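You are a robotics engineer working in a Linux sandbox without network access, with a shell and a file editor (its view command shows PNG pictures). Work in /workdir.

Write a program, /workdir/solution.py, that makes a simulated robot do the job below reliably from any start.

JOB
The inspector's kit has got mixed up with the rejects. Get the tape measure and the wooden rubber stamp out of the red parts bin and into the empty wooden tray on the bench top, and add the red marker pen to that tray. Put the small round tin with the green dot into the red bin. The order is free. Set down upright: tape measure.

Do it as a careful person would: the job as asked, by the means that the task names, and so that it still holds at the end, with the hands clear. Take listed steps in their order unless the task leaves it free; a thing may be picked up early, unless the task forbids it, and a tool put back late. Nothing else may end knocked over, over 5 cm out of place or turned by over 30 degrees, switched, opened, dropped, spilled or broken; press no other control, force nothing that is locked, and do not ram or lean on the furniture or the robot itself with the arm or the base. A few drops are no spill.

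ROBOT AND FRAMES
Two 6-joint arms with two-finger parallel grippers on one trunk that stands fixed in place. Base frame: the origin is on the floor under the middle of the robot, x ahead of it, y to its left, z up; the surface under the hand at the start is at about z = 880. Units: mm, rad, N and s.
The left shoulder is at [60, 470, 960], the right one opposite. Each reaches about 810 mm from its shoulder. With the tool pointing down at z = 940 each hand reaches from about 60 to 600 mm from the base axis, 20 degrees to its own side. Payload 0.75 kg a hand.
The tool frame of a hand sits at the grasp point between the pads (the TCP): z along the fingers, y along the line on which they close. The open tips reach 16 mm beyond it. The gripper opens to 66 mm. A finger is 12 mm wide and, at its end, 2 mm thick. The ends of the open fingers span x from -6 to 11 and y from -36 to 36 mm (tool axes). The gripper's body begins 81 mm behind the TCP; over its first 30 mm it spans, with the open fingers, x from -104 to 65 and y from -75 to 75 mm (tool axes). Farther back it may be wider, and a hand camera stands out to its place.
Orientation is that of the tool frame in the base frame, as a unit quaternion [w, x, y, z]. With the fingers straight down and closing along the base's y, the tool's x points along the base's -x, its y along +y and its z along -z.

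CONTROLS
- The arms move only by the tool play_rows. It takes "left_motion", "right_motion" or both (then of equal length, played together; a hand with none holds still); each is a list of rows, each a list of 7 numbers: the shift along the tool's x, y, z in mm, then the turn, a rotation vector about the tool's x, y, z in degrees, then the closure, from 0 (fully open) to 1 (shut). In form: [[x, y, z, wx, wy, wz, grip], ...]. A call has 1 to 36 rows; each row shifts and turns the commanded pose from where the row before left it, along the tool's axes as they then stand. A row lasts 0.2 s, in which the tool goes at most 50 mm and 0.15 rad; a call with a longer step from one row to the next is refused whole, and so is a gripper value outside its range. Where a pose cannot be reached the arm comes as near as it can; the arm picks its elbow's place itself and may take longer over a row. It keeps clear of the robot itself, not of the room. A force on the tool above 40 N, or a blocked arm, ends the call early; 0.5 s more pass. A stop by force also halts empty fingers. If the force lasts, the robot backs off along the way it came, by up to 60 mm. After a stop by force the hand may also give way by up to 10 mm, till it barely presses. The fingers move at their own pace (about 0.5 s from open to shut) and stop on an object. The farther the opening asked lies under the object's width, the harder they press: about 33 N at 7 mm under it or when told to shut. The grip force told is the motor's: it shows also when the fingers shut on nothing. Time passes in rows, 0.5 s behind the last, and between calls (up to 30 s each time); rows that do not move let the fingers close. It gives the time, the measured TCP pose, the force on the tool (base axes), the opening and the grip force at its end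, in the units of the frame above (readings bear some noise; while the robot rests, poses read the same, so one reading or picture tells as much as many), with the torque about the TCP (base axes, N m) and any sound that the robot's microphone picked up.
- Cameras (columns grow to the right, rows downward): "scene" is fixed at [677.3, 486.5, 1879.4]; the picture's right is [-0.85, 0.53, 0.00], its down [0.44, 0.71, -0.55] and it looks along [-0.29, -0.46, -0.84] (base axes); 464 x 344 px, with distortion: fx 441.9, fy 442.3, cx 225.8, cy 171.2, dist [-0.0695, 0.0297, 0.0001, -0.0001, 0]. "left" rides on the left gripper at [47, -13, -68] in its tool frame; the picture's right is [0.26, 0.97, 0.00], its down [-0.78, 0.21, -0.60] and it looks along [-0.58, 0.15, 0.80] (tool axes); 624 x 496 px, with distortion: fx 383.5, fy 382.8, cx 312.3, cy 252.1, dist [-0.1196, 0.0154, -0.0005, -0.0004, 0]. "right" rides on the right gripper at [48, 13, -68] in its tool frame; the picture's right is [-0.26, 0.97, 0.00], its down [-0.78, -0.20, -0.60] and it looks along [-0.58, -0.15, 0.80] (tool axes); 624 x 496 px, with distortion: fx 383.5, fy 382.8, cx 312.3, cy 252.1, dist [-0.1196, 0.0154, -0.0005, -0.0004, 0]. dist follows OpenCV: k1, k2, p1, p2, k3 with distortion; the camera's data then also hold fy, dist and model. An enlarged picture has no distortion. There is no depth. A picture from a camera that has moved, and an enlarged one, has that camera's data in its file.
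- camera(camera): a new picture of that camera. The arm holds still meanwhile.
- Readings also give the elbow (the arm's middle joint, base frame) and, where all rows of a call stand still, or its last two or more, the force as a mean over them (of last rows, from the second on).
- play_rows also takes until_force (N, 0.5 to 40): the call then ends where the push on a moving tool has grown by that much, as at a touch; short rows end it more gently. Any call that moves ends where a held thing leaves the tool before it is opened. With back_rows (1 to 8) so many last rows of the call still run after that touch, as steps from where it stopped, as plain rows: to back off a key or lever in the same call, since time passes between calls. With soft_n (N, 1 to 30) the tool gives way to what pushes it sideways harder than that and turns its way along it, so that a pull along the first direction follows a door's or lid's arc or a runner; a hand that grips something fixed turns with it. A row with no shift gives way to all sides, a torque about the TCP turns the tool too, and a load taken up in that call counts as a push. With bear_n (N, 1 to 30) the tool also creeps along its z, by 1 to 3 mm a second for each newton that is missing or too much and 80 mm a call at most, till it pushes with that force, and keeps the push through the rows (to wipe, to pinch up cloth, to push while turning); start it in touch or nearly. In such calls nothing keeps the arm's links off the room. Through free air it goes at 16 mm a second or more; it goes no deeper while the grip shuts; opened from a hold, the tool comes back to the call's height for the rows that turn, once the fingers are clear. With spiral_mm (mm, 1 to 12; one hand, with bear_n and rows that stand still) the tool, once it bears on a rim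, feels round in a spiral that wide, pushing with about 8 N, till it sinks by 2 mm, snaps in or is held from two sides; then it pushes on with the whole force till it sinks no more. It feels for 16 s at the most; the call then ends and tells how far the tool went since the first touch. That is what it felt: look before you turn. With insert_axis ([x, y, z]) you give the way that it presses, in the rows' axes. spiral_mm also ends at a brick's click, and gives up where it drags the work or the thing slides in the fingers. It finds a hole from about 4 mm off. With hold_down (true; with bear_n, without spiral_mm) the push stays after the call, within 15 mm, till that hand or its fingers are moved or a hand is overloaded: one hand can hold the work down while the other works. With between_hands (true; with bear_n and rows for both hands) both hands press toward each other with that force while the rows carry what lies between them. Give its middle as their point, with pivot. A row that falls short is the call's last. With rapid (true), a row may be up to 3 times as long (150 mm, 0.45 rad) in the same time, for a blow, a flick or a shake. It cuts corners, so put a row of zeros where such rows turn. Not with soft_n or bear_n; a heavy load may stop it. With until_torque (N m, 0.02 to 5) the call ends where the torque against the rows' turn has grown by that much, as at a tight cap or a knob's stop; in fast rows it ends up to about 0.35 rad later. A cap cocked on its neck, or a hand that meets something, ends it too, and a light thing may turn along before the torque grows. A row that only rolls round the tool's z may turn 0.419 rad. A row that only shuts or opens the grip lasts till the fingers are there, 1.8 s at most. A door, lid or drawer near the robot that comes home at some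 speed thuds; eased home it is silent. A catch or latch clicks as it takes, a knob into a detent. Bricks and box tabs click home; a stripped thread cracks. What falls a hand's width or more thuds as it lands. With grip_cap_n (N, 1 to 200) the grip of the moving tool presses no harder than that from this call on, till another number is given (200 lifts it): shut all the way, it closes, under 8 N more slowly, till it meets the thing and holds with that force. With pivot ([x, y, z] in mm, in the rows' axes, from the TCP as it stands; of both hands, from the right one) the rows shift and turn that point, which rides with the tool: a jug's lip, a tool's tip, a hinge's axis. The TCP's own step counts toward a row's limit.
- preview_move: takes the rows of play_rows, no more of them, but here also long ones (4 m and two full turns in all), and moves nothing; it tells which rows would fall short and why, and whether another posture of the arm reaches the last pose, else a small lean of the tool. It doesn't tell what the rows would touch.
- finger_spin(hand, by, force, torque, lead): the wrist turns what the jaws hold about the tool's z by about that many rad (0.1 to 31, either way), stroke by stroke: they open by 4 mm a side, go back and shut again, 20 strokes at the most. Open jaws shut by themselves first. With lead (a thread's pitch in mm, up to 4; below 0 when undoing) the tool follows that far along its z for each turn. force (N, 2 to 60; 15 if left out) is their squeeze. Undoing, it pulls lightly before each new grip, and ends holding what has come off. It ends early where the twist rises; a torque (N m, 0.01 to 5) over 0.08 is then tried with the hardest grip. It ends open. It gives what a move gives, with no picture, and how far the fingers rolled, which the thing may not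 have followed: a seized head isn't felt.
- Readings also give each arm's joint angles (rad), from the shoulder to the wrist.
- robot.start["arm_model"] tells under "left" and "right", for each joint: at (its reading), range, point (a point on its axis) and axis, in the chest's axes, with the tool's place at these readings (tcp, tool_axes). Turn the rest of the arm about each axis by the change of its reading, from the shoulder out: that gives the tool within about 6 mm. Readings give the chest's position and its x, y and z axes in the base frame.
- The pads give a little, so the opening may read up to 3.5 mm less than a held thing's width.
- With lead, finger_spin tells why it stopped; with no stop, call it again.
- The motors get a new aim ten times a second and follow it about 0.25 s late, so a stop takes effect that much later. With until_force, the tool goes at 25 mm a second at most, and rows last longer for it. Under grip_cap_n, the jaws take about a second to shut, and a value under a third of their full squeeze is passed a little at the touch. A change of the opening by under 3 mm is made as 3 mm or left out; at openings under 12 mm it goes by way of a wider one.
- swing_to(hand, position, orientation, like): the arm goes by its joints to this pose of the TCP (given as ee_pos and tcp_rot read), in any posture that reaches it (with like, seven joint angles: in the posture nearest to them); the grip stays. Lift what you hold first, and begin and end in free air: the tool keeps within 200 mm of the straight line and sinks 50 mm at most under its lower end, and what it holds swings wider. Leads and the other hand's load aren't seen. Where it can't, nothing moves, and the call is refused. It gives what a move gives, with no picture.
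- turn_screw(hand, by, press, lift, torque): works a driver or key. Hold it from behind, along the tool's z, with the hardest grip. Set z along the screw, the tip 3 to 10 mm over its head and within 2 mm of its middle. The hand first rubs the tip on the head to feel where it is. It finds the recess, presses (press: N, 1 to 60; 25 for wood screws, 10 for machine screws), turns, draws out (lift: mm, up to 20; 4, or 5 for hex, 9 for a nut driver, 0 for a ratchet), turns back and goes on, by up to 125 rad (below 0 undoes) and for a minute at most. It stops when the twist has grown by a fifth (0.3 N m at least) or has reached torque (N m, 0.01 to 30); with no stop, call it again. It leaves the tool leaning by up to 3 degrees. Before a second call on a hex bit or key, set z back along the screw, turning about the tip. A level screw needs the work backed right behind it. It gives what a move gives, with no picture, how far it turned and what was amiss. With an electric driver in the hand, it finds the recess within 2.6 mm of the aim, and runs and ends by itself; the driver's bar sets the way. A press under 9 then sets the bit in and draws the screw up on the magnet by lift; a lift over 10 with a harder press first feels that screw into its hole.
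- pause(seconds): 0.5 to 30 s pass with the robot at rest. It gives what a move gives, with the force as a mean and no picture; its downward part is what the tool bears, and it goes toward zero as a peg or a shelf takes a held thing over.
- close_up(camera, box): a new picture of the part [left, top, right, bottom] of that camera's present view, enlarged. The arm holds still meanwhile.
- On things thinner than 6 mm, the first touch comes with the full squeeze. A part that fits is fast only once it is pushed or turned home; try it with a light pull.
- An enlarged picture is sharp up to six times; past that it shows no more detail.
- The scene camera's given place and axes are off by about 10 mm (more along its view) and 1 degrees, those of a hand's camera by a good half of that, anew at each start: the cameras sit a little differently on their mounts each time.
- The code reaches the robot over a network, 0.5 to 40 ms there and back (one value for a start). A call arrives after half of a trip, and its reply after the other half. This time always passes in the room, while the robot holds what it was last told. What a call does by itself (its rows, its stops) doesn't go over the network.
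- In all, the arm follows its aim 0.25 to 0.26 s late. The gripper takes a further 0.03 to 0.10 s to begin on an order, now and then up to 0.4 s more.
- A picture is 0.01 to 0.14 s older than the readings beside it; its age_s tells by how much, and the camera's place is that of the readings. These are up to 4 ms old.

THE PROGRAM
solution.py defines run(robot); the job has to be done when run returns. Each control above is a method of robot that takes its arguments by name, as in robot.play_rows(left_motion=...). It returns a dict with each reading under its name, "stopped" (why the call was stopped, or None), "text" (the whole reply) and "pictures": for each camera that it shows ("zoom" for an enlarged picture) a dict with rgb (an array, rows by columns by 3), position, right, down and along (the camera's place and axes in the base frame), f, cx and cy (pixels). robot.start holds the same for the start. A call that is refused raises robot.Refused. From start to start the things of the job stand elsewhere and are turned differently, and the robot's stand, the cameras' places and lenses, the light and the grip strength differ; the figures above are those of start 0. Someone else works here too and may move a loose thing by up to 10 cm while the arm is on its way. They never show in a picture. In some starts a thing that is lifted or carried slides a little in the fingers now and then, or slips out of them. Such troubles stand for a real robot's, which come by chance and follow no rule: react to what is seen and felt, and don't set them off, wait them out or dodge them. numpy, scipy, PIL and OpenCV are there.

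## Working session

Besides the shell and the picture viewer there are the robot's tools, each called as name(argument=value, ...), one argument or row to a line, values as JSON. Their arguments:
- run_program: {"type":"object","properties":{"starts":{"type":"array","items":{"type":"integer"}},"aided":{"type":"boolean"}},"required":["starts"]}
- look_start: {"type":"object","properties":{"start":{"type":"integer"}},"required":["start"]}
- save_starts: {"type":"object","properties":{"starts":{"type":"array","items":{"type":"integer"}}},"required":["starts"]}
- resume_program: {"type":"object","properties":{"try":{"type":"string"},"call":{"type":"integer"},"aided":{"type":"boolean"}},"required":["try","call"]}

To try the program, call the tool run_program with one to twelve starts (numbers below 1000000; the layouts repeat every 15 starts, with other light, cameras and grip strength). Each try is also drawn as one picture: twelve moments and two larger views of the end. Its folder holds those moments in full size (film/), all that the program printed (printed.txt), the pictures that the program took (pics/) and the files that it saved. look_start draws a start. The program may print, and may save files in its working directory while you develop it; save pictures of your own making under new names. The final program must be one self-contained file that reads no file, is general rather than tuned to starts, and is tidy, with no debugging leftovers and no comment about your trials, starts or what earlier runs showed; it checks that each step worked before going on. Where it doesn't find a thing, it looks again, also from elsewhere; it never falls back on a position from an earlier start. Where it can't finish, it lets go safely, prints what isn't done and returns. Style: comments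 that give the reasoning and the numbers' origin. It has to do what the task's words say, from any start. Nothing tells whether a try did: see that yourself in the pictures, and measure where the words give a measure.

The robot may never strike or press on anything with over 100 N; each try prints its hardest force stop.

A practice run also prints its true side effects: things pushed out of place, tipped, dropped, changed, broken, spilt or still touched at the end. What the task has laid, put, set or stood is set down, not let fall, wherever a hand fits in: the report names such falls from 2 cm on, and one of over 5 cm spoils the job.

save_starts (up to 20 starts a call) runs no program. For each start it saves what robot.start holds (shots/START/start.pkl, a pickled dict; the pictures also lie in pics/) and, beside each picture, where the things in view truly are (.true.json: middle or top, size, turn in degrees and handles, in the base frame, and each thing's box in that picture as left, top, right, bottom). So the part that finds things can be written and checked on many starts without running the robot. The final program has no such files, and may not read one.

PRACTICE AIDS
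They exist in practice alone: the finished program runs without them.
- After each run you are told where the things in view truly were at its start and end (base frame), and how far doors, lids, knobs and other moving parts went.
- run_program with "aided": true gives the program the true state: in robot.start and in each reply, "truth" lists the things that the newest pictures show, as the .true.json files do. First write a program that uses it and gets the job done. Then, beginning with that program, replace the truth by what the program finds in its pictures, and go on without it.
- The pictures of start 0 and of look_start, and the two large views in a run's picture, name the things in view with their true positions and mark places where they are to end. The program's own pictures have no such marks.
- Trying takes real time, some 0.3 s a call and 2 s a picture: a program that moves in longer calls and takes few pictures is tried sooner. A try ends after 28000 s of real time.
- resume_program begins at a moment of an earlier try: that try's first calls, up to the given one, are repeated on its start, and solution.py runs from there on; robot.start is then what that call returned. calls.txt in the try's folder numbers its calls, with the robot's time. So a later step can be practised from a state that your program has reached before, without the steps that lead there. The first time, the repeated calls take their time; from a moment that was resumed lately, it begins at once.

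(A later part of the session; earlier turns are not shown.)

run_program(
  starts=[300,301,302,303,304,305,306,307,308,309],
)

```text
start 300: the program ran to its end; ended at 1038 s after 395 calls; force stops 3, the hardest at 40 N; side effects: none; picture: runs/038_start300/film.png
truly, at the start (base frame, mm): tape measure middle [380.0, 70.0, 917.0], turned -90.0 degrees; wooden tray top [449.0, -99.0, 884.0], turned 91.0 degrees; rubber stamp middle [465.0, 70.0, 923.0], turned -90.0 degrees; marker pen middle [453.0, -427.0, 889.0], turned 83.0 degrees; green-dot desiccant tin middle [296.0, 277.0, 887.0], turned -125.0 degrees; bench scale tare button middle [561.0, 370.0, 944.0], slid to -0.0 (shut 0.0, open 2.0); brass cartridge middle [592.0, -560.0, 893.0], turned 3.0 degrees; brass cartridge middle [614.0, -560.0, 893.0], turned 3.0 degrees; right bench drawer middle [399.0, -450.0, 752.0], slid to 0.0 (shut 0.0, open 360.0); left bench drawer middle [399.0, 450.0, 752.0], slid to 0.0 (shut 0.0, open 360.0); brass cartridge middle [592.0, -300.0, 897.0], turned 3.0 degrees; metal frame middle [700.0, -300.0, 1045.0], turned -90.0 degrees; brass cartridge middle [635.0, -560.0, 893.0], turned 3.0 degrees; lot card middle [600.0, 640.0, 881.0], turned -90.0 degrees; brass cartridge middle [614.0, -300.0, 897.0], turned 3.0 degrees; brass cartridge middle [657.0, -560.0, 893.0], turned 3.0 degrees
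truly, at the end (base frame, mm): tape measure middle [423.0, -73.0, 922.0], turned -179.0 degrees; wooden tray top [474.0, -99.0, 884.0], turned 88.0 degrees; rubber stamp middle [508.0, -74.0, 928.0], turned -1.0 degrees; marker pen middle [469.0, -114.0, 897.0], turned 179.0 degrees; green-dot desiccant tin middle [413.0, 55.0, 891.0], turned -125.0 degrees; reject bin top [420.0, 70.0, 884.0], turned -90.0 degrees; bench scale tare button middle [561.0, 370.0, 944.0], slid to -0.0 (shut 0.0, open 2.0); brass cartridge middle [592.0, -300.0, 897.0], turned 3.0 degrees; left bench drawer middle [399.0, 450.0, 752.0], slid to 0.0 (shut 0.0, open 360.0); brass cartridge middle [592.0, -560.0, 893.0], turned 3.0 degrees; right bench drawer middle [399.0, -450.0, 752.0], slid to 0.0 (shut 0.0, open 360.0); brass cartridge middle [614.0, -560.0, 893.0], turned 3.0 degrees; metal frame middle [700.0, -300.0, 1045.0], turned -90.0 degrees; brass cartridge middle [614.0, -300.0, 897.0], turned 3.0 degrees; brass cartridge middle [635.0, -300.0, 897.0], turned 3.0 degrees; brass cartridge middle [635.0, -560.0, 893.0], turned 3.0 degrees
truly, parts that move: bench scale tare button slides from 0 (shut) to 2 (open) mm: -0 at the start, -0 to -0 on the way, -0 at the end; right bench drawer slides from 0 (shut) to 360 (open) mm: 0 at the start, 0 to 0 on the way, 0 at the end; left bench drawer slides from 0 (shut) to 360 (open) mm: 0 at the start, 0 to 0 on the way, 0 at the end
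the tape measure slipped out of the fingers
the tape measure is not where it was
the tape measure is not where it was
the tape measure is not between the fingers
the tape measure lies otherwise than planned for
the tape measure lies otherwise than planned for
the tape measure is not between the fingers
the tape measure lies otherwise than planned for
the tape measure lies otherwise than planned for
the tape measure slipped out of the fingers

start 301: the program ran to its end; ended at 331 s after 185 calls; force stops 2, the hardest at 40 N; side effects: none; picture: runs/038_start301/film.png
truly, at the start (base frame, mm): tape measure middle [430.0, 120.0, 917.0], turned -90.0 degrees; wooden tray top [399.0, -90.0, 884.0], turned 89.0 degrees; rubber stamp middle [515.0, 120.0, 923.0], turned -90.0 degrees; marker pen middle [409.0, -300.0, 889.0], turned 69.0 degrees; green-dot desiccant tin middle [434.0, 305.0, 887.0], turned -132.0 degrees; reject bin top [470.0, 120.0, 884.0], turned -90.0 degrees; empty wooden tray middle [399.0, -90.0, 893.0], turned 89.0 degrees; bench scale tare button middle [611.0, 420.0, 944.0], slid to -0.0 (shut 0.0, open 2.0); reject bin middle [470.0, 120.0, 942.0], turned -90.0 degrees
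truly, at the end (base frame, mm): tape measure middle [422.0, -71.0, 922.0], turned -16.0 degrees; wooden tray top [399.0, -90.0, 884.0], turned 89.0 degrees; rubber stamp middle [333.0, -53.0, 928.0], turned 176.0 degrees; marker pen middle [391.0, -112.0, 898.0], turned 179.0 degrees; green-dot desiccant tin middle [450.0, 105.0, 891.0], turned 138.0 degrees; reject bin top [465.0, 122.0, 884.0], turned -90.0 degrees; bench scale tare button middle [611.0, 420.0, 944.0], slid to -0.0 (shut 0.0, open 2.0); reject bin middle [465.0, 122.0, 942.0], turned -90.0 degrees; brass cartridge middle [642.0, -510.0, 893.0], turned 3.0 degrees; right bench drawer middle [449.0, -400.0, 752.0], slid to 0.0 (shut 0.0, open 360.0); left bench drawer middle [449.0, 500.0, 752.0], slid to 0.0 (shut 0.0, open 360.0); brass cartridge middle [664.0, -510.0, 893.0], turned 3.0 degrees
truly, parts that move: bench scale tare button slides from 0 (shut) to 2 (open) mm: -0 at the start, -0 to -0 on the way, -0 at the end; right bench drawer slides from 0 (shut) to 360 (open) mm: 0 at the start, 0 to 0 on the way, 0 at the end; left bench drawer slides from 0 (shut) to 360 (open) mm: 0 at the start, 0 to 0 on the way, 0 at the end

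start 302: the program ran to its end; ended at 335 s after 182 calls; force stops 2, the hardest at 40 N; side effects: none; picture: runs/038_start302/film.png
truly, at the start (base frame, mm): tape measure middle [380.0, 120.0, 917.0], turned -90.0 degrees; wooden tray top [395.0, -69.0, 884.0], turned 76.0 degrees; rubber stamp middle [465.0, 120.0, 923.0], turned -90.0 degrees; marker pen middle [305.0, -327.0, 889.0], turned -4.0 degrees; green-dot desiccant tin middle [329.0, 369.0, 887.0], turned -78.0 degrees; reject bin top [420.0, 120.0, 884.0], turned -90.0 degrees; reject bin middle [420.0, 120.0, 942.0], turned -90.0 degrees; empty wooden tray middle [395.0, -69.0, 893.0], turned 76.0 degrees; brass cartridge middle [592.0, -510.0, 893.0], turned 3.0 degrees; brass cartridge middle [614.0, -510.0, 893.0], turned 3.0 degrees; right bench drawer middle [399.0, -400.0, 752.0], slid to 0.0 (shut 0.0, open 360.0); brass cartridge middle [635.0, -510.0, 893.0], turned 3.0 degrees; brass cartridge middle [592.0, -250.0, 897.0], turned 3.0 degrees; brass cartridge middle [657.0, -510.0, 893.0], turned 3.0 degrees
truly, at the end (base frame, mm): tape measure middle [416.0, -53.0, 922.0], turned -13.0 degrees; wooden tray top [396.0, -68.0, 884.0], turned 76.0 degrees; rubber stamp middle [340.0, -23.0, 928.0], turned 167.0 degrees; marker pen middle [386.0, -91.0, 899.0], turned -14.0 degrees; green-dot desiccant tin middle [422.0, 105.0, 891.0], turned -63.0 degrees; reject bin top [417.0, 121.0, 884.0], turned -90.0 degrees; bench scale tare button middle [561.0, 420.0, 944.0], slid to -0.0 (shut 0.0, open 2.0); brass cartridge middle [592.0, -510.0, 893.0], turned 3.0 degrees; brass cartridge middle [614.0, -510.0, 893.0], turned 3.0 degrees; reject bin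 middle [417.0, 121.0, 942.0], turned -90.0 degrees; right bench drawer middle [399.0, -400.0, 752.0], slid to 0.0 (shut 0.0, open 360.0); brass cartridge middle [592.0, -250.0, 897.0], turned 3.0 degrees; left bench drawer middle [399.0, 500.0, 752.0], slid to 0.0 (shut 0.0, open 360.0); brass cartridge middle [635.0, -510.0, 893.0], turned 3.0 degrees; brass cartridge middle [657.0, -510.0, 893.0], turned 3.0 degrees; metal frame middle [700.0, -250.0, 1045.0], turned -90.0 degrees
truly, parts that move: right bench drawer slides from 0 (shut) to 360 (open) mm: 0 at the start, 0 to 0 on the way, 0 at the end; left bench drawer slides from 0 (shut) to 360 (open) mm: 0 at the start, 0 to 0 on the way, 0 at the end; bench scale tare button slides from 0 (shut) to 2 (open) mm: -0 at the start, -0 to -0 on the way, -0 at the end
the marker pen is not where it was

start 303: the program ran to its end; ended at 399 s after 208 calls; force stops 3, the hardest at 40 N; side effects: none; picture: runs/038_start303/film.png
truly, at the start (base frame, mm): tape measure middle [380.0, 70.0, 917.0], turned -90.0 degrees; wooden tray top [420.0, -130.0, 884.0], turned -90.0 degrees; rubber stamp middle [465.0, 70.0, 923.0], turned -90.0 degrees; marker pen middle [496.0, -314.0, 889.0], turned -75.0 degrees; green-dot desiccant tin middle [304.0, 302.0, 887.0], turned -58.0 degrees; empty wooden tray middle [420.0, -130.0, 893.0], turned -90.0 degrees; reject bin middle [420.0, 70.0, 942.0], turned -90.0 degrees; bench scale tare button middle [562.0, 370.0, 944.0], slid to -0.0 (shut 0.0, open 2.0); left bench drawer middle [399.0, 450.0, 752.0], slid to 0.0 (shut 0.0, open 360.0)
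truly, at the end (base frame, mm): tape measure middle [415.0, -114.0, 922.0], turned -16.0 degrees; wooden tray top [420.0, -130.0, 884.0], turned -90.0 degrees; rubber stamp middle [340.0, -116.0, 928.0], turned -127.0 degrees; marker pen middle [428.0, -153.0, 898.0], turned 0.0 degrees; green-dot desiccant tin middle [414.0, 54.0, 891.0], turned 107.0 degrees; reject bin top [416.0, 72.0, 884.0], turned -90.0 degrees; bench scale tare button middle [562.0, 370.0, 944.0], slid to -0.0 (shut 0.0, open 2.0); brass cartridge middle [592.0, -300.0, 897.0], turned 3.0 degrees; brass cartridge middle [592.0, -560.0, 893.0], turned 3.0 degrees; brass cartridge middle [613.0, -560.0, 893.0], turned 3.0 degrees; right bench drawer middle [399.0, -450.0, 752.0], slid to 0.0 (shut 0.0, open 360.0); metal frame middle [700.0, -300.0, 1045.0], turned -90.0 degrees; left bench drawer middle [399.0, 450.0, 752.0], slid to 0.0 (shut 0.0, open 360.0); brass cartridge middle [614.0, -300.0, 897.0], turned 3.0 degrees; brass cartridge middle [635.0, -300.0, 897.0], turned 3.0 degrees; brass cartridge middle [635.0, -560.0, 893.0], turned 3.0 degrees
truly, parts that move: bench scale tare button slides from 0 (shut) to 2 (open) mm: -0 at the start, -0 to -0 on the way, -0 at the end; left bench drawer slides from 0 (shut) to 360 (open) mm: 0 at the start, 0 to 0 on the way, 0 at the end; right bench drawer slides from 0 (shut) to 360 (open) mm: 0 at the start, 0 to 0 on the way, 0 at the end

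start 304: the program ran to its end; ended at 352 s after 174 calls; force stops 0; side effects: none; picture: runs/038_start304/film.png
truly, at the start (base frame, mm): tape measure middle [380.0, 70.0, 917.0], turned -90.0 degrees; wooden tray top [409.0, -111.0, 884.0], turned 99.0 degrees; rubber stamp middle [465.0, 70.0, 923.0], turned -90.0 degrees; marker pen middle [432.0, -421.0, 889.0], turned 138.0 degrees; green-dot desiccant tin middle [342.0, 317.0, 887.0], turned 131.0 degrees; bench scale tare button middle [561.0, 370.0, 944.0], slid to -0.0 (shut 0.0, open 2.0); brass cartridge middle [592.0, -560.0, 893.0], turned 3.0 degrees; brass cartridge middle [614.0, -560.0, 893.0], turned 3.0 degrees; right bench drawer middle [399.0, -450.0, 752.0], slid to 0.0 (shut 0.0, open 360.0); left bench drawer middle [399.0, 450.0, 752.0], slid to 0.0 (shut 0.0, open 360.0); brass cartridge middle [592.0, -300.0, 897.0], turned 3.0 degrees; metal frame middle [700.0, -300.0, 1045.0], turned -90.0 degrees; brass cartridge middle [635.0, -560.0, 893.0], turned 3.0 degrees; lot card middle [600.0, 640.0, 881.0], turned -90.0 degrees; brass cartridge middle [614.0, -300.0, 897.0], turned 3.0 degrees; brass cartridge middle [657.0, -560.0, 893.0], turned 3.0 degrees
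truly, at the end (base frame, mm): tape measure middle [338.0, -91.0, 922.0], turned -5.0 degrees; wooden tray top [409.0, -110.0, 884.0], turned 99.0 degrees; rubber stamp middle [412.0, -86.0, 928.0], turned 174.0 degrees; marker pen middle [420.0, -130.0, 898.0], turned -171.0 degrees; green-dot desiccant tin middle [413.0, 53.0, 891.0], turned 72.0 degrees; reject bin top [423.0, 68.0, 884.0], turned -90.0 degrees; bench scale tare button middle [561.0, 370.0, 944.0], slid to -0.0 (shut 0.0, open 2.0); brass cartridge middle [592.0, -300.0, 897.0], turned 3.0 degrees; brass cartridge middle [592.0, -560.0, 893.0], turned 3.0 degrees; brass cartridge middle [614.0, -560.0, 893.0], turned 3.0 degrees; right bench drawer middle [399.0, -450.0, 752.0], slid to 0.0 (shut 0.0, open 360.0); left bench drawer middle [399.0, 450.0, 752.0], slid to 0.0 (shut 0.0, open 360.0); metal frame middle [700.0, -300.0, 1045.0], turned -90.0 degrees; brass cartridge middle [614.0, -300.0, 897.0], turned 3.0 degrees; brass cartridge middle [635.0, -300.0, 897.0], turned 3.0 degrees; brass cartridge middle [635.0, -560.0, 893.0], turned 3.0 degrees
truly, parts that move: bench scale tare button slides from 0 (shut) to 2 (open) mm: -0 at the start, -0 to -0 on the way, -0 at the end; right bench drawer slides from 0 (shut) to 360 (open) mm: 0 at the start, 0 to 0 on the way, 0 at the end; left bench drawer slides from 0 (shut) to 360 (open) mm: 0 at the start, 0 to 0 on the way, 0 at the end

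start 305: the program ran to its end; ended at 270 s after 145 calls; force stops 0; side effects: none; picture: runs/038_start305/film.png
truly, at the start (base frame, mm): tape measure middle [430.0, 120.0, 917.0], turned -90.0 degrees; wooden tray top [418.0, -54.0, 884.0], turned 95.0 degrees; rubber stamp middle [515.0, 120.0, 923.0], turned -90.0 degrees; marker pen middle [497.0, -292.0, 889.0], turned -57.0 degrees; green-dot desiccant tin middle [374.0, 389.0, 887.0], turned -42.0 degrees; reject bin top [470.0, 120.0, 884.0], turned -90.0 degrees; bench scale tare button middle [611.0, 420.0, 944.0], slid to -0.0 (shut 0.0, open 2.0); left bench drawer middle [449.0, 500.0, 752.0], slid to 0.0 (shut 0.0, open 360.0); brass cartridge middle [642.0, -510.0, 893.0], turned 3.0 degrees; right bench drawer middle [449.0, -400.0, 752.0], slid to 0.0 (shut 0.0, open 360.0)
truly, at the end (base frame, mm): tape measure middle [358.0, -30.0, 922.0], turned -176.0 degrees; wooden tray top [418.0, -54.0, 884.0], turned 95.0 degrees; rubber stamp middle [430.0, -27.0, 928.0], turned -127.0 degrees; marker pen middle [416.0, -79.0, 898.0], turned 5.0 degrees; green-dot desiccant tin middle [462.0, 103.0, 891.0], turned -103.0 degrees; reject bin top [467.0, 121.0, 884.0], turned -90.0 degrees; bench scale tare button middle [611.0, 420.0, 944.0], slid to -0.0 (shut 0.0, open 2.0); reject bin middle [467.0, 121.0, 942.0], turned -90.0 degrees; brass cartridge middle [642.0, -510.0, 893.0], turned 3.0 degrees; right bench drawer middle [449.0, -400.0, 752.0], slid to 0.0 (shut 0.0, open 360.0); left bench drawer middle [449.0, 500.0, 752.0], slid to 0.0 (shut 0.0, open 360.0); brass cartridge middle [664.0, -510.0, 893.0], turned 3.0 degrees; brass cartridge middle [642.0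, -250.0, 897.0], turned 3.0 degrees; brass cartridge middle [685.0, -510.0, 893.0], turned 3.0 degrees
truly, parts that move: bench scale tare button slides from 0 (shut) to 2 (open) mm: -0 at the start, -0 to -0 on the way, -0 at the end; left bench drawer slides from 0 (shut) to 360 (open) mm: 0 at the start, 0 to 0 on the way, 0 at the end; right bench drawer slides from 0 (shut) to 360 (open) mm: 0 at the start, 0 to 0 on the way, 0 at the end

start 306: the program ran to its end; ended at 358 s after 186 calls; force stops 2, the hardest at 40 N; side effects: none; picture: runs/038_start306/film.png
truly, at the start (base frame, mm): tape measure middle [380.0, 70.0, 917.0], turned -90.0 degrees; wooden tray top [357.0, -126.0, 884.0], turned 77.0 degrees; rubber stamp middle [465.0, 70.0, 923.0], turned -90.0 degrees; marker pen middle [413.0, -321.0, 889.0], turned 81.0 degrees; green-dot desiccant tin middle [378.0, 352.0, 887.0], turned -130.0 degrees; reject bin top [420.0, 70.0, 884.0], turned -90.0 degrees; empty wooden tray middle [357.0, -126.0, 893.0], turned 77.0 degrees; bench scale tare button middle [562.0, 370.0, 944.0], slid to -0.0 (shut 0.0, open 2.0); reject bin middle [420.0, 70.0, 942.0], turned -90.0 degrees
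truly, at the end (base frame, mm): tape measure middle [368.0, -119.0, 922.0], turned -15.0 degrees; wooden tray top [357.0, -126.0, 884.0], turned 77.0 degrees; rubber stamp middle [284.0, -84.0, 928.0], turned -152.0 degrees; marker pen middle [350.0, -146.0, 898.0], turned 168.0 degrees; green-dot desiccant tin middle [415.0, 51.0, 891.0], turned 125.0 degrees; reject bin top [420.0, 70.0, 884.0], turned -90.0 degrees; bench scale tare button middle [562.0, 370.0, 944.0], slid to -0.0 (shut 0.0, open 2.0); brass cartridge middle [592.0, -300.0, 897.0], turned 3.0 degrees; brass cartridge middle [592.0, -560.0, 893.0], turned 3.0 degrees; brass cartridge middle [613.0, -560.0, 893.0], turned 3.0 degrees; right bench drawer middle [399.0, -450.0, 752.0], slid to 0.0 (shut 0.0, open 360.0); metal frame middle [700.0, -300.0, 1045.0], turned -90.0 degrees; brass cartridge middle [614.0, -300.0, 897.0], turned 3.0 degrees; brass cartridge middle [635.0, -560.0, 893.0], turned 3.0 degrees; empty wooden tray middle [357.0, -126.0, 893.0], turned 77.0 degrees; brass cartridge middle [657.0, -560.0, 893.0], turned 3.0 degrees
truly, parts that move: bench scale tare button slides from 0 (shut) to 2 (open) mm: -0 at the start, -0 to -0 on the way, -0 at the end; right bench drawer slides from 0 (shut) to 360 (open) mm: 0 at the start, 0 to 0 on the way, 0 at the end; left bench drawer slides from 0 (shut) to 360 (open) mm: 0 at the start, 0 to 0 on the way, 0 at the end

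start 307: the program ran to its end; ended at 447 s after 202 calls; force stops 0; side effects: none; picture: runs/038_start307/film.png
truly, at the start (base frame, mm): tape measure middle [380.0, 170.0, 917.0], turned -90.0 degrees; wooden tray top [420.0, -30.0, 884.0], turned -90.0 degrees; rubber stamp middle [465.0, 170.0, 923.0], turned -90.0 degrees; marker pen middle [364.0, -209.0, 889.0], turned -143.0 degrees; green-dot desiccant tin middle [350.0, 334.0, 887.0], turned 89.0 degrees; reject bin top [420.0, 170.0, 884.0], turned -90.0 degrees; reject bin middle [420.0, 170.0, 942.0], turned -90.0 degrees; empty wooden tray middle [420.0, -30.0, 893.0], turned -90.0 degrees; brass cartridge middle [592.0, -460.0, 893.0], turned 3.0 degrees; brass cartridge middle [614.0, -460.0, 893.0], turned 3.0 degrees; brass cartridge middle [635.0, -460.0, 893.0], turned 3.0 degrees; brass cartridge middle [657.0, -460.0, 893.0], turned 3.0 degrees; brass cartridge middle [614.0, -660.0, 893.0], turned 3.0 degrees; brass cartridge middle [592.0, -660.0, 893.0], turned 3.0 degrees
truly, at the end (base frame, mm): tape measure middle [353.0, -4.0, 922.0], turned -179.0 degrees; wooden tray top [420.0, -30.0, 884.0], turned -90.0 degrees; rubber stamp middle [434.0, -5.0, 928.0], turned -161.0 degrees; marker pen middle [416.0, -52.0, 898.0], turned 180.0 degrees; green-dot desiccant tin middle [417.0, 134.0, 891.0], turned 30.0 degrees; reject bin top [420.0, 170.0, 884.0], turned -90.0 degrees; bench scale tare button middle [561.0, 470.0, 944.0], slid to -0.0 (shut 0.0, open 2.0); reject bin middle [420.0, 170.0, 942.0], turned -90.0 degrees; brass cartridge middle [592.0, -460.0, 893.0], turned 3.0 degrees; brass cartridge middle [614.0, -460.0, 893.0], turned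 3.0 degrees; brass cartridge middle [635.0, -460.0, 893.0], turned 3.0 degrees; right bench drawer middle [399.0, -350.0, 752.0], slid to 0.0 (shut 0.0, open 360.0); left bench drawer middle [399.0, 550.0, 752.0], slid to 0.0 (shut 0.0, open 360.0); brass cartridge middle [657.0, -460.0, 893.0], turned 3.0 degrees; lot 2208 steel can middle [696.0, 310.0, 971.0], turned 90.0 degrees; brass cartridge middle [592.0, -200.0, 897.0], turned 3.0 degrees
truly, parts that move: left bench drawer slides from 0 (shut) to 360 (open) mm: 0 at the start, 0 to 0 on the way, 0 at the end; bench scale tare button slides from 0 (shut) to 2 (open) mm: -0 at the start, -0 to -0 on the way, -0 at the end; right bench drawer slides from 0 (shut) to 360 (open) mm: 0 at the start, 0 to 0 on the way, 0 at the end; can lid turns from 0 (shut) to 103 (open) degrees: 103 at the start, 103 to 103 on the way, 103 at the end
the tin slipped out of the fingers
the tin slipped out of the fingers

start 308: the program ran to its end; ended at 347 s after 175 calls; force stops 0; side effects: none; picture: runs/038_start308/film.png
truly, at the start (base frame, mm): tape measure middle [380.0, 120.0, 917.0], turned -90.0 degrees; wooden tray top [420.0, -80.0, 884.0], turned -90.0 degrees; rubber stamp middle [465.0, 120.0, 923.0], turned -90.0 degrees; marker pen middle [473.0, -350.0, 889.0], turned -158.0 degrees; green-dot desiccant tin middle [472.0, 265.0, 887.0], turned -83.0 degrees; bench scale tare button middle [561.0, 420.0, 944.0], slid to -0.0 (shut 0.0, open 2.0); brass cartridge middle [592.0, -510.0, 893.0], turned 3.0 degrees; brass cartridge middle [614.0, -510.0, 893.0], turned 3.0 degrees; left bench drawer middle [399.0, 500.0, 752.0], slid to 0.0 (shut 0.0, open 360.0);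 right bench drawer middle [399.0, -400.0, 752.0], slid to 0.0 (shut 0.0, open 360.0); brass cartridge middle [635.0, -510.0, 893.0], turned 3.0 degrees; brass cartridge middle [592.0, -250.0, 897.0], turned 3.0 degrees; reject bin middle [420.0, 120.0, 942.0], turned -90.0 degrees; brass cartridge middle [657.0, -510.0, 893.0], turned 3.0 degrees
truly, at the end (base frame, mm): tape measure middle [426.0, -52.0, 922.0], turned 1.0 degrees; wooden tray top [420.0, -80.0, 884.0], turned -90.0 degrees; rubber stamp middle [342.0, -61.0, 928.0], turned -130.0 degrees; marker pen middle [437.0, -104.0, 898.0], turned -180.0 degrees; green-dot desiccant tin middle [403.0, 159.0, 891.0], turned 82.0 degrees; reject bin top [420.0, 120.0, 884.0], turned -90.0 degrees; bench scale tare button middle [561.0, 420.0, 944.0], slid to -0.0 (shut 0.0, open 2.0); brass cartridge middle [592.0, -510.0, 893.0], turned 3.0 degrees; reject bin middle [420.0, 120.0, 942.0], turned -90.0 degrees; brass cartridge middle [614.0, -510.0, 893.0], turned 3.0 degrees; right bench drawer middle [399.0, -400.0, 752.0], slid to 0.0 (shut 0.0, open 360.0); left bench drawer middle [399.0, 500.0, 752.0], slid to 0.0 (shut 0.0, open 360.0); brass cartridge middle [592.0, -250.0, 897.0], turned 3.0 degrees; brass cartridge middle [635.0, -510.0, 893.0], turned 3.0 degrees; brass cartridge middle [657.0, -510.0, 893.0], turned 3.0 degrees; metal frame middle [700.0, -250.0, 1045.0], turned -90.0 degrees
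truly, parts that move: bench scale tare button slides from 0 (shut) to 2 (open) mm: -0 at the start, -0 to -0 on the way, -0 at the end; left bench drawer slides from 0 (shut) to 360 (open) mm: 0 at the start, 0 to 0 on the way, 0 at the end; right bench drawer slides from 0 (shut) to 360 (open) mm: 0 at the start, 0 to 0 on the way, 0 at the end

start 309: the program ran to its end; ended at 375 s after 206 calls; force stops 14, the hardest at 40 N; side effects: none; picture: runs/038_start309/film.png
truly, at the start (base frame, mm): tape measure middle [380.0, 120.0, 917.0], turned -90.0 degrees; wooden tray top [420.0, -80.0, 884.0], turned -90.0 degrees; rubber stamp middle [465.0, 120.0, 923.0], turned -90.0 degrees; marker pen middle [355.0, -263.0, 889.0], turned -64.0 degrees; green-dot desiccant tin middle [315.0, 301.0, 887.0], turned -176.0 degrees; empty wooden tray middle [420.0, -80.0, 893.0], turned -90.0 degrees; bench scale tare button middle [561.0, 420.0, 944.0], slid to -0.0 (shut 0.0, open 2.0); reject bin middle [420.0, 120.0, 942.0], turned -90.0 degrees; left bench drawer middle [399.0, 500.0, 752.0], slid to 0.0 (shut 0.0, open 360.0)
truly, at the end (base frame, mm): tape measure middle [439.0, -47.0, 922.0], turned 0.0 degrees; wooden tray top [420.0, -80.0, 884.0], turned -90.0 degrees; rubber stamp middle [348.0, -35.0, 928.0], turned 179.0 degrees; marker pen middle [416.0, -103.0, 898.0], turned 1.0 degrees; green-dot desiccant tin middle [417.0, 143.0, 891.0], turned -146.0 degrees; reject bin top [420.0, 120.0, 884.0], turned -90.0 degrees; bench scale tare button middle [561.0, 420.0, 944.0], slid to -0.0 (shut 0.0, open 2.0); brass cartridge middle [592.0, -510.0, 893.0], turned 3.0 degrees; brass cartridge middle [614.0,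 -510.0, 893.0], turned 3.0 degrees; reject bin middle [420.0, 120.0, 942.0], turned -90.0 degrees; right bench drawer middle [399.0, -400.0, 752.0], slid to 0.0 (shut 0.0, open 360.0); brass cartridge middle [635.0, -510.0, 893.0], turned 3.0 degrees; left bench drawer middle [399.0, 500.0, 752.0], slid to 0.0 (shut 0.0, open 360.0); brass cartridge middle [592.0, -250.0, 897.0], turned 3.0 degrees; brass cartridge middle [657.0, -510.0, 893.0], turned 3.0 degrees; metal frame middle [700.0, -250.0, 1045.0], turned -90.0 degrees
truly, parts that move: bench scale tare button slides from 0 (shut) to 2 (open) mm: -0 at the start, -0 to -0 on the way, -0 at the end; left bench drawer slides from 0 (shut) to 360 (open) mm: 0 at the start, 0 to 0 on the way, 0 at the end; right bench drawer slides from 0 (shut) to 360 (open) mm: 0 at the start, 0 to 0 on the way, 0 at the end
the marker pen is not between the fingers
the marker pen is not where it was
```

View /workdir/runs/038_start300/film.png

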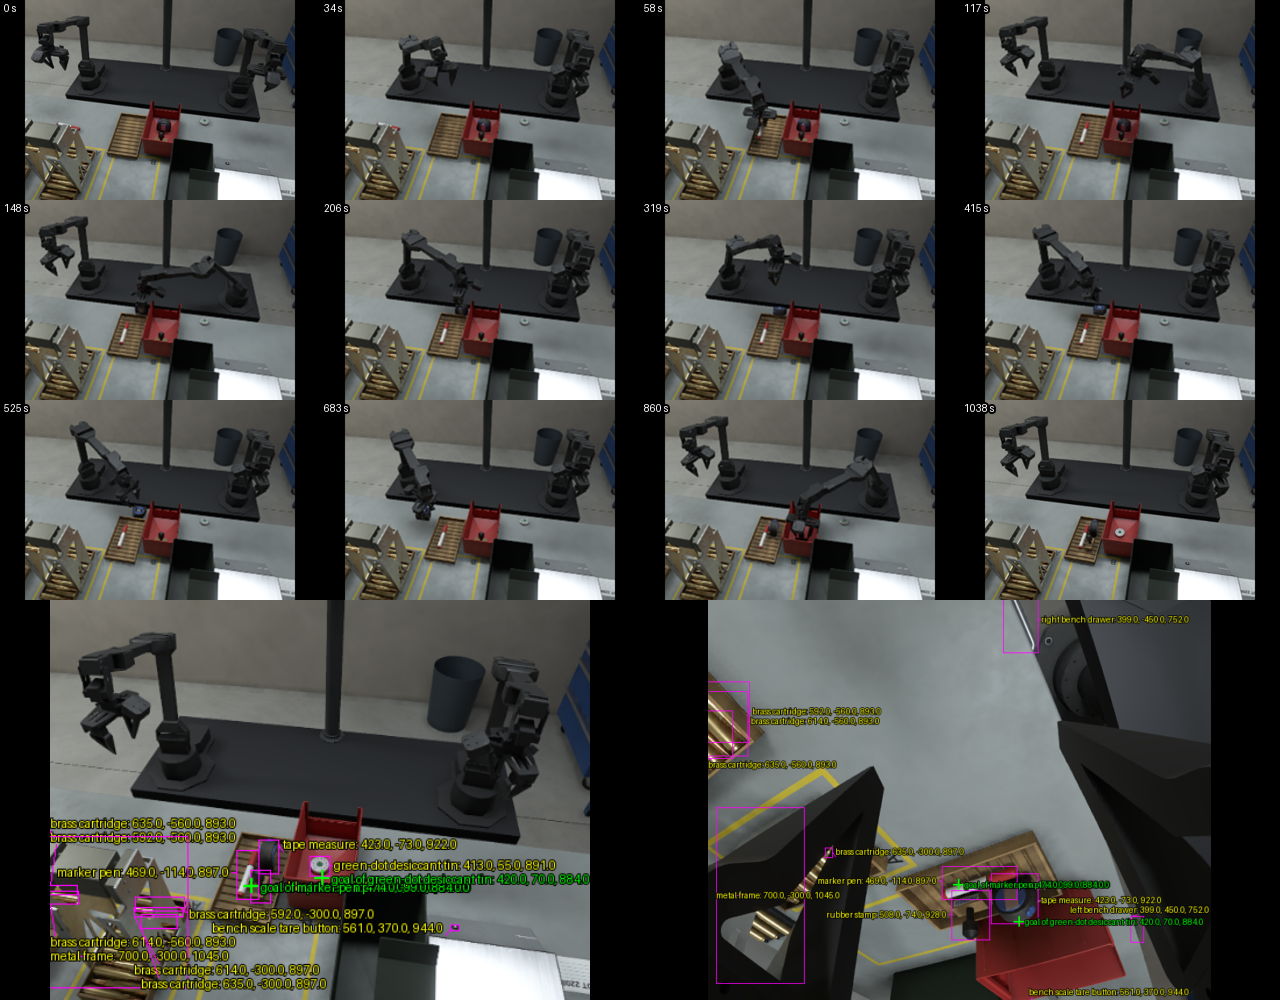

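```bash
cd /workdir; cp solution.py solution_038.py; ls runs/038_start300; ls runs/038_start300/pics | wc -l; head -3 runs/038_start300/calls.txt | cut -c1-300; grep -n -i "stop" runs/038_start300/calls.txt | cut -c1-200; echo; grep -n -i "stop" runs/038_start309/calls.txt | cut -c1-200
```

```text
calls.txt
film
film.png
pics
printed.txt
solution.py
136
1 2.8 s play_rows
2 3.7 s play_rows
3 3.7 s camera
```

```bash
cd /workdir; ./mk.sh; cat src/40_world.py; cat src/60_arm.py
```

```text
1863 solution.py
# ------------------------------------------------------------------------------- world model

# An arm's errors: six joint offsets, the base's shift, the tool's shift and turn. Their spreads
# were measured against the bin and tray; the drift lets the fit follow what this model omits.
ARM_SPREAD = np.repeat([0.012, 0.04, 3.0, 0.7, 0.005], 3)
DRIFT = np.r_[np.tile(np.repeat([0, 0, 0, 0.15, 0.0005], 3), 2), np.tile([0.3, 0.3, 0.002], 2)]
SLOTS = {"left": slice(0, 15), "right": slice(15, 30), "bin": slice(30, 33), "tray": slice(33, 36)}
OVERVIEW_Z = BENCH_Z + 280  # from lower down, a camera sees too little of a landmark to find it


def told_pose(readings, hand):
    w, x, y, z = readings[hand + "_tcp_rot"]
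    return pose(Rotation.from_quat([x, y, z, w]).as_matrix(), readings[hand + "_ee_pos"])


class World:
    """A Kalman filter over the arms' errors and the landmarks, and the things' last poses."""

    def __init__(self, first_pictures):
        self.first_pictures = first_pictures
        self.state = np.zeros(36)
        self.covariance = np.diag(np.r_[ARM_SPREAD, ARM_SPREAD, np.ones(6)] ** 2)
        self.poses = {}
        self.lost = {}  # the last poses of things that were then not seen there
        self.unsettled = set()  # things that were gripped and have not been set down since
        self.tried = []  # the tool poses of all grasps so far
        self.bin_to_anchor = np.eye(4)
        self.told_mounts, self.mounts, self.greys = {}, {}, {}

    @property
    def last_poses(self):
        return {**self.lost, **self.poses}

    @property
    def anchor(self):
        """Where the bin stood at first, which places the bench's edge and the equipment."""
        return self.last_poses["bin"] @ self.bin_to_anchor if "bin" in self.last_poses else None

    def supposing(self, name, frame):
        """The world as it would be with a thing moved."""
        world = copy(self)
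        world.poses = {**self.poses, name: frame}
        return world

    def lose(self, name):
        if name in self.poses:
            self.lost[name] = self.poses.pop(name)

    def settle(self, name, frame):
        """Sets a pose. What lies in a container goes along with it."""
        for other in LABELS:
            if other in self.poses and self.container_of(other, self.poses[other]) == name:
                self.poses[other] = frame @ inv(self.last_poses[name]) @ self.poses[other]
        self.poses[name] = frame
        self.lost.pop(name, None)

    def container_of(self, name, frame):
        """The container that the middle of a thing in this pose is over, if any."""
        for container in LANDMARKS:
            if container in self.last_poses:
                local = middle_of(name, inv(self.last_poses[container]) @ frame)
                if (np.abs(local[:2]) < INSIDE[container]).all():
                    return container
        return None

    def share_inside(self, name, frame, container):
        """How much of a thing in this pose lies between the container's walls."""
        local = apply(inv(self.last_poses[container]) @ frame, SHELLS[name])
        return (np.abs(local[:, :2]) < np.add(INSIDE[container], 4)).all(1).mean()

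    def is_possible(self, name, frame):
        """Rules out look-alikes: the bin turned round, a tray among the equipment or in the bin,
        and a dark gap between walls, as no tall thing stands across a wall."""
        if name == "bin":
            return frame[0, 0] > 0.4
        if name == "tray":
            return ("bin" in self.poses and (inv(self.anchor) @ frame)[0, 3] < 120
                    and self.share_inside(name, frame, "bin") < 0.1)
        return name not in ("tape", "stamp") or not any(
            0.1 < self.share_inside(name, frame, container) < 0.85
            for container in LANDMARKS if container in self.poses)

    def resting(self, name, frame):
        """The pose, moved up or down on to what lies under it."""
        if name in LANDMARKS:
            return frame
        floor = BENCH_Z + FLOORS.get(self.container_of(name, frame), 0)
        return raised(frame, floor - apply(frame, CORNERS[name])[:, 2].min())

    # Calibration

    def true_tool(self, hand, told, state=None):
        error = (self.state if state is None else state)[SLOTS[hand]]
        return (pose(place=error[6:9]) @ forward(hand, inverse(hand, told)[0] + error[:6])
                @ pose(rot(error[12:]), error[9:12]))

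    def told_tool(self, hand, true):
        error = self.state[SLOTS[hand]]
        bare = pose(place=-error[6:9]) @ true @ inv(pose(rot(error[12:]), error[9:12]))
        return forward(hand, inverse(hand, bare)[0] - error[:6])

    def camera(self, view, state=None):
        return self.true_tool(view.hand, view.told_tool, state) @ self.mounts[view.hand]

    def landmark(self, name, state):
        x, y, yaw = state[SLOTS[name]]
        return flat_pose(x, y, BENCH_Z, yaw)

    def observe(self, hand, picture, told_tool, gap, load):
        """Turns a hand camera's picture into a calibrated view, and learns from it. The load is
        the bodies that the hand holds, in the tool frame."""
        view = View(picture, self.greys.get(hand))
        told_mount = self.told_mounts.setdefault(hand, inv(told_tool) @ view.camera)
        view.hand, view.told_tool = hand, view.camera @ inv(told_mount)  # as the picture was taken
        if hand not in self.mounts:
            views = [View(self.first_pictures[hand], view.grey), view]
            self.mounts[hand], self.greys[hand] = fit_mount(views, told_mount, gap), view.grey
        view.camera = self.mounts[hand]
        view.free = view.valid & ~view.mask(finger_corners(gap, -55) + root_corners(gap), 4)
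        view.covered = view.mask(load, 30)
        prior = self.state, self.covariance + np.diag(DRIFT ** 2)
        self.calibrate(view, *prior)
        for name in LANDMARKS:
            if name in self.poses and self.has_moved(view, name):
                self.lose(name)
                self.calibrate(view, *prior)
        for name in LANDMARKS:
            if name not in self.poses and view.camera[2, 3] > OVERVIEW_Z:
                self.enter_landmark(view, name, *prior)
        return view

    def enter_landmark(self, view, name, state, covariance):
        """Finds a landmark, enters it in the prior as 25 mm and 0.1 rad unsure, and fits anew."""
        frame, slot = self.find(view, name).frame, SLOTS[name]
        if frame is not None:
            state[slot] = [*frame[:2, 3], yaw_of(frame)]
            covariance[slot], covariance[:, slot] = 0, 0
            covariance[slot, slot] = np.diag([25, 25, 0.1]) ** 2
            if name == "bin" and self.tried:  # before the work, it is only a better first sight
                self.bin_to_anchor = inv(frame) @ self.anchor
            self.settle(name, frame)
            self.calibrate(view, state, covariance)

    def has_moved(self, view, name):
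        """Whether the landmark fits its place badly, and another one better. In its place it
        scores 0.6 to 1.1 times the share of it that is in sight."""
        known = self.poses[name]
        matcher = self.matcher(view, name, [known], 110)
        there = matcher.judge(known)
        if there.share < 0.35 or there.score > 0.45 * there.share:
            return False
        nearby = matcher.search([known], self.slides(name), 24, 6)
        return max(nearby.score, self.find(view, name).score) > there.score + 0.15

    def spread(self, view, names):
        """How unsure it is, in pixels, where the landmarks show in the view."""
        def pixels(state):
            view.camera = self.camera(view, state)
            return np.concatenate([view.project(self.landmark(name, state)[:3, 3] + [0, 0, 30])
                                   for name in names])

        moved = np.array([pixels(self.state + column)
                          for column in np.linalg.cholesky(self.covariance).T * 0.01])
        return 100 * np.linalg.norm(moved - pixels(self.state), axis=0).max()

    def calibrate(self, view, state, covariance):
        """Fits the state, from this prior, to the landmarks' outlines, from coarse to fine."""
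        def misfit(state):
            view.camera = self.camera(view, state)
            return np.concatenate([
                ((view.project(apply(self.landmark(name, state), points)) - found) * normals).sum(1)
                for name, (points, normals, found) in matches.items()])

        def adopt(state, covariance):
            self.state, self.covariance = state, covariance
            view.camera = self.camera(view)
            for name in set(LANDMARKS) & set(self.poses):
                self.settle(name, self.landmark(name, state))

        adopt(state, covariance)
        names = [name for name in LANDMARKS if name in self.poses
                 and (view.mask(bodies_of(name, self.poses[name])) & view.free).sum() > 2000]
        if not names:
            return
        red, wood, rgb = view.maps["red"], view.maps["wood"], view.rgb
        clear = view.free & ~view.covered & ~view.mask(
            [body for name in LABELS if name in self.poses
             for body in bodies_of(name, self.poses[name])], 3)
        # Where the two overlap in the picture, the step between them is the nearer one's edge.
        nearer = min(names, key=lambda name: distance(self.poses[name], view.camera))
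        steps = {"bin": (red * clear, (1 - red) * (1 - wood * (nearer == "tray")) * clear,
                         rgb[..., 0] - rgb[..., 1]),
                 "tray": (wood * clear, (1 - wood) * (1 - red) * ramp(rgb.max(2), 35, 55) * clear,
                          rgb[..., 0] - rgb[..., 2])}
        widest = 4 + 3 * self.spread(view, names)
        for reach in [r for r in (60, 45, 30, 20, 13, 8, 5, 4) if r < 1.6 * widest]:
            view.camera, matches = self.camera(view), {}
            for name in names:
                points, normals, found = view.match(bodies_of(name, self.poses[name]),
                                                    *steps[name], reach)
                matches[name] = apply(inv(self.poses[name]), points), normals, found
            fitted, information = robust_fit(misfit, self.state, state, np.linalg.inv(covariance),
                                             max(reach / 5, 1.0))
            adopt(fitted, np.linalg.inv(information))

    # Things

    def matcher(self, view, name, frames, span, evidence=None):
        """A matcher that leaves out the pixels where something else stands in front."""
        hidden, depth = view.covered.copy(), view.in_camera(middle_of(name, frames[0]))[2]
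        for other in set(self.poses) - {name}:
            walls = SHAPES[other][other in LANDMARKS:]  # a floor hides nothing
            hidden |= view.depth_of(walls, self.poses[other]) < depth + 100 * (
                name in LANDMARKS and other in LABELS)
        evidence = evidence or evidence_for(view, name, self.poses, self.anchor)
        return Matcher(view, name, evidence, frames, span, hidden)

    def slides(self, name):
        """The ways in which a resting thing can move: along x, along y, round its main part."""
        def shift(direction):
            return lambda frame, step: self.resting(name, pose(place=step * direction) @ frame)

        def turn(frame, step):
            pivot = pose(place=apply(frame, SHAPES[name][0].corners).mean(0))
            return self.resting(name, pivot @ flat_pose(0, 0, 0, step / 70) @ inv(pivot) @ frame)

        return [shift(np.array([1, 0, 0])), shift(np.array([0, 1, 0])), turn][:3 - (name == "tin")]

    def around(self, name, frame, step):
        """The pose and its neighbours, which keep a search from sticking at the first edge."""
        frames = [frame]
        for move in self.slides(name):
            frames += [move(frame, way * step) for frame in frames for way in (-1, 1)]
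        return frames

    def refine(self, view, name, frame, evidence=None):
        """The verdict on the best pose near the given one."""
        step = 16 if name in LANDMARKS else 8
        verdict = self.matcher(view, name, [frame], 3 * step, evidence).search(
            self.around(name, frame, step), self.slides(name), step / 2)
        return verdict if self.is_possible(name, verdict.frame) else verdict._replace(quality=0)

    def sight(self, view, name):
        """Updates a thing's pose from a view, and tells whether the view shows the thing.
        A thing whose place is in plain sight and empty counts as lost until it is found."""
        verdict = NOTHING
        if name in self.poses:
            known = self.poses[name]
            share = self.matcher(view, name, [known], 0).judge(known).share
            if share > 0.25:
                verdict = self.refine(view, name, known)
            if verdict.quality < PLAUSIBLE or verdict.share < 0.25:
                if share < 0.6:
                    return False
                verdict = NOTHING
                self.lose(name)
        doubtful = verdict.quality < CONVINCING[name] or name in self.unsettled
        if doubtful and not view.covered.any():
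            # The known pose has a head start, lest it be swapped for itself turned round.
            verdict = verdict._replace(score=verdict.score + 0.03, quality=verdict.quality + 0.1)
            verdict = self.best_of(name, [verdict, self.find(view, name)])
        if verdict.frame is not None:
            self.settle(name, verdict.frame)
        return verdict.frame is not None

    def best_of(self, name, verdicts):
        """The score favours poses that stand up in plain sight. After a fall that would be a
        prejudice, so then only what shows of each pose counts."""
        return max(verdicts, key=lambda v: v.quality if name in self.unsettled else v.score)

    def candidates(self, view, name, stance, evidence):
        """The best rough poses in a stance, from where patches of the parts' colours are."""
        turns = pose(about(2, np.radians(YAWS.get(name, range(0, 360, 30)))) @ stance)
        parts, step, verdicts = SHAPES[name], 8, []
        if name in LANDMARKS:
            parts, step = [Solid(CORNERS[name], parts[0].colour)], 20
        for part in parts:
            for pixel in blobs(view, evidence[part.colour], part):
                frames = []
                for frame in turns:
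                    frame = self.resting(name, raised(frame, BENCH_Z))
                    centre = apply(frame, part.corners).mean(0)
                    shift = view.at_height(pixel, centre[2]) - centre
                    frames.append(self.resting(name, pose(place=shift) @ frame))
                if name in LANDMARKS:  # they are often partly hidden, which shifts their patch
                    frames = [seed for frame in frames for seed in self.around(name, frame, 30)]
                verdicts.append(self.matcher(view, name, frames, 3 * step, evidence).search(
                    frames, self.slides(name), step, step / 2))
        verdicts = [verdict for verdict in verdicts if self.is_possible(name, verdict.frame)]
        return [verdict.frame for verdict in sorted(verdicts, key=lambda v: -v.score)[:3]]

    def find(self, view, name):
        """The verdict on the thing's pose, if it shows anywhere on the bench in this view. That
        takes better evidence than keeping track of it, and more still if it is to have fallen."""
        evidence, verdicts = evidence_for(view, name, self.poses, self.anchor), [NOTHING]
        for k, stance in enumerate([np.eye(3)] + FALLEN.get(name, []) * (name in self.last_poses)):
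            for frame in self.candidates(view, name, stance, evidence):
                verdict = self.refine(view, name, frame, evidence)
                if verdict.share > 0.6:
                    verdicts.append(verdict._replace(score=verdict.score - 0.15 * (k > 0)))
        best = self.best_of(name, verdicts)
        return best if best.quality > CONVINCING[name] else NOTHING


# -------------------------------------------------------------------------------------- arms

# How far a joint trails its command, fitted to the readings: half its dead band, and what each
# mm of the wrist's overhang adds to the shoulder's dead band and to its sag.
SLACK = np.array([0.002, 0.006, 0.005, 0.002, 0.002, 0.002])
SLACK_PER_MM, SAG_PER_MM = np.outer([2.3e-5, -7e-5], [0, 1, 0, 0, 0, 0])


class Setback(Exception):
    """A step did not work out; the thing has to be looked at and planned for anew."""


class Arm:
    """Moves one hand to true poses, making up for its reading errors, sag and friction."""

    def __init__(self, robot, world, hand):
        self.robot, self.world, self.hand = robot, world, hand
        self.readings = robot.start
        self.aim = self.told  # the commanded pose, from which rows go on
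        self.heading = np.zeros(6)  # the way in which each joint went last
        self.offset = np.zeros(6)  # what the joints trail by, beyond the model
        self.offset -= self.lead(self.joints(self.told))
        self.opening = FULL_GAP
        self.carrying = None  # the move whose thing is between the fingers

    @property
    def told(self):
        return told_pose(self.readings, self.hand)

    @property
    def tool(self):
        return self.world.true_tool(self.hand, self.told)

    @property
    def gap(self):
        return self.readings[self.hand + "_finger_gap"]

    def joints(self, told):
        return inverse(self.hand, told)[0]

    def lead(self, q):
        """How far the command has to be ahead of these joint angles."""
        overhang = (about(1, q[1]) @ UPPER_ARM)[0] + FOREARM * np.sin(q[1] + q[2])
        return (self.offset + SAG_PER_MM * overhang
                + self.heading * (SLACK + SLACK_PER_MM * overhang))

    def play(self, steps):
        """Plays pose steps as rows, and tells why the robot stopped them, if it did."""
        grip = float(np.clip(1 - self.opening / FULL_GAP, 0, 1))
        rows = [[*step[:3, 3].tolist(), *np.degrees(rotvec(step[:3, :3])).tolist(), grip]
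                for step in steps]
        for first in range(0, len(rows), 36):
            self.readings = self.robot.play_rows(**{self.hand + "_motion": rows[first:first + 36]})
            if self.readings["stopped"]:
                self.aim = self.told
                return self.readings["stopped"]
        return None

    def steps_along(self, path):
        """The steps of the command that take the joints through true poses."""
        q, steps = self.joints(self.told), []
        for tool in path:
            q, before = self.joints(self.world.told_tool(self.hand, tool)), q
            self.heading = np.where(np.abs(q - before) > 0.001, np.sign(q - before), self.heading)
            aims = [self.joints(self.aim), q + self.lead(q)]
            end = forward(self.hand, aims[1])
            count = int(max(distance(self.aim, end) / 42, angle_between(self.aim, end) / 0.14)) + 1
            for joints in np.linspace(*aims, count + 1)[1:]:
                aim = forward(self.hand, joints)
                steps.append(inv(self.aim) @ aim)
                self.aim = aim
        return steps + [np.eye(4)]

    def follow(self, path, touching=False):
        """Goes through true poses. With the arm stretched, friction alone reads as up to 36 N
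        and may trip the robot's stop at 40 N, so there a stopped move is taken up again."""
        for _ in range(2 if touching else 6):
            stopped = self.play(self.steps_along(path))
            self.check_load()
            q, reach = inverse(self.hand, self.told)
            if not stopped or reach < 560:
                break
            path = path[np.linalg.norm(self.joints(np.array(path)) - self.joints(self.tool),
                                       axis=1).argmin():]
        if not touching:  # in touch, a lag tells nothing about the joints
            if stopped:
                raise Setback(stopped)
            self.offset += self.joints(self.aim) - q - self.lead(q)

    def check_load(self):
        move = self.carrying
        if move and self.gap < move.grip.width / 3:
            self.carrying = None
            self.world.lost[move.name] = self.world.resting(move.name, self.tool @ inv(move.grasp))
            raise Setback(f"the {LABELS[move.name]} slipped out of the fingers")

    def set_opening(self, opening):
        self.opening, tool = opening, self.tool
        if self.play([np.eye(4)] * 2):  # a stop halts the fingers and lets the arm sag
            self.follow([tool, tool], touching=True)

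    def reach(self, path, within=None, tries=4, blocked=np.inf):
        """Follows a path; with within, it corrects until the hand is that near the end. A hand
        that ends more than blocked too high stands on something, and is not pushed on."""
        self.follow(path)
        if self.tool[2, 3] - path[-1][2, 3] > blocked:
            raise Setback("the fingers came down on something")
        for _ in range(tries if within else 0):
            if distance(self.tool, path[-1]) < within and angle_between(self.tool, path[-1]) < 0.02:
                break
            self.follow(path[-1:])

    def move(self, goal, step, **limits):
        path = path_between(self.hand, self.tool, within_reach(self.hand, goal), step)
        self.reach(path, **limits)

    def lift(self, height):
        self.reach(shaft(self.hand, self.tool, height, 8)[1:])

    def withdraw(self):
        """Draws the fingers up clear of what they were at, and opens them fully."""
        self.lift(HOVER + 10)
        self.set_opening(FULL_GAP)

    def travel(self, goal, within=None):
        """Goes to the goal over whatever stands between."""
        move = self.carrying
        load = apply(inv(move.grasp), SHELLS[move.name]) if move else []
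        up, across, down = Planner(self.world, move and move.name).way(
            self.hand, self.tool, goal, hand_points(self.gap), load)
        if distance(up[0], up[-1]) > 5:
            self.reach(up[1:], 6, 2)
        if distance(down[0], down[-1]) > 5:
            self.reach(across, 6, 2)
            self.reach(down[1:], within)
        else:
            self.reach(across + down[-1:], within)

    def nudge(self, height):
        """Shifts the command straight up or down, whatever the hand has done so far."""
        aim, self.aim = self.aim, raised(self.aim, height)
        stopped = self.play([inv(aim) @ self.aim, np.eye(4)])
        self.check_load()
        return stopped

    def touch_down(self, goal, slide):
        """Lowers the load by feel, from RUN_IN above where it would touch if it had slid. The
        force reading is too rough for that, but the arm is soft (about 1.5 N a mm): the load
        stands when the hand stays behind its command. Friction can hold the hand back as well,
        so no joint may turn back on the way, and a touch high up needs three steps of proof."""
        self.follow(shaft(self.hand, raised(goal, slide), RUN_IN, 6)[::-1], touching=True)
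        heights, stops = [self.tool[2, 3] - goal[2, 3]], 0
        while heights[-1] > -15 and len(heights) < 30:
            stopped = self.nudge(-4)
            heights.append(self.tool[2, 3] - goal[2, 3])
            if stopped:  # friction may have done that, so the proof begins anew
                heights, stops = heights[-1:], stops + 1
                if heights[-1] < 4 or stops == 5:
                    break
            steps = 2 if heights[-1] < 8 else 3
            sunk = heights[-1 - steps] - heights[-1] if len(heights) > steps else np.inf
            if sunk < 1.25 * steps:
                self.nudge(3 * steps - sunk)  # takes most of the pressure off
                break

    def look(self):
        picture = self.robot.camera(camera=self.hand)["pictures"][self.hand]
        move, load = self.carrying, []
        if move:  # the thing covers the picture from where it should hang to where it may
            held = self.tool @ inv(move.grasp)
            load = [np.vstack(corners) for corners in zip(*(
                bodies_of(move.name, inv(self.tool) @ raised(held, -slide))
                for slide in (0, SLIDES[move.name])))]
        return self.world.observe(self.hand, picture, self.told, self.gap, load)
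```

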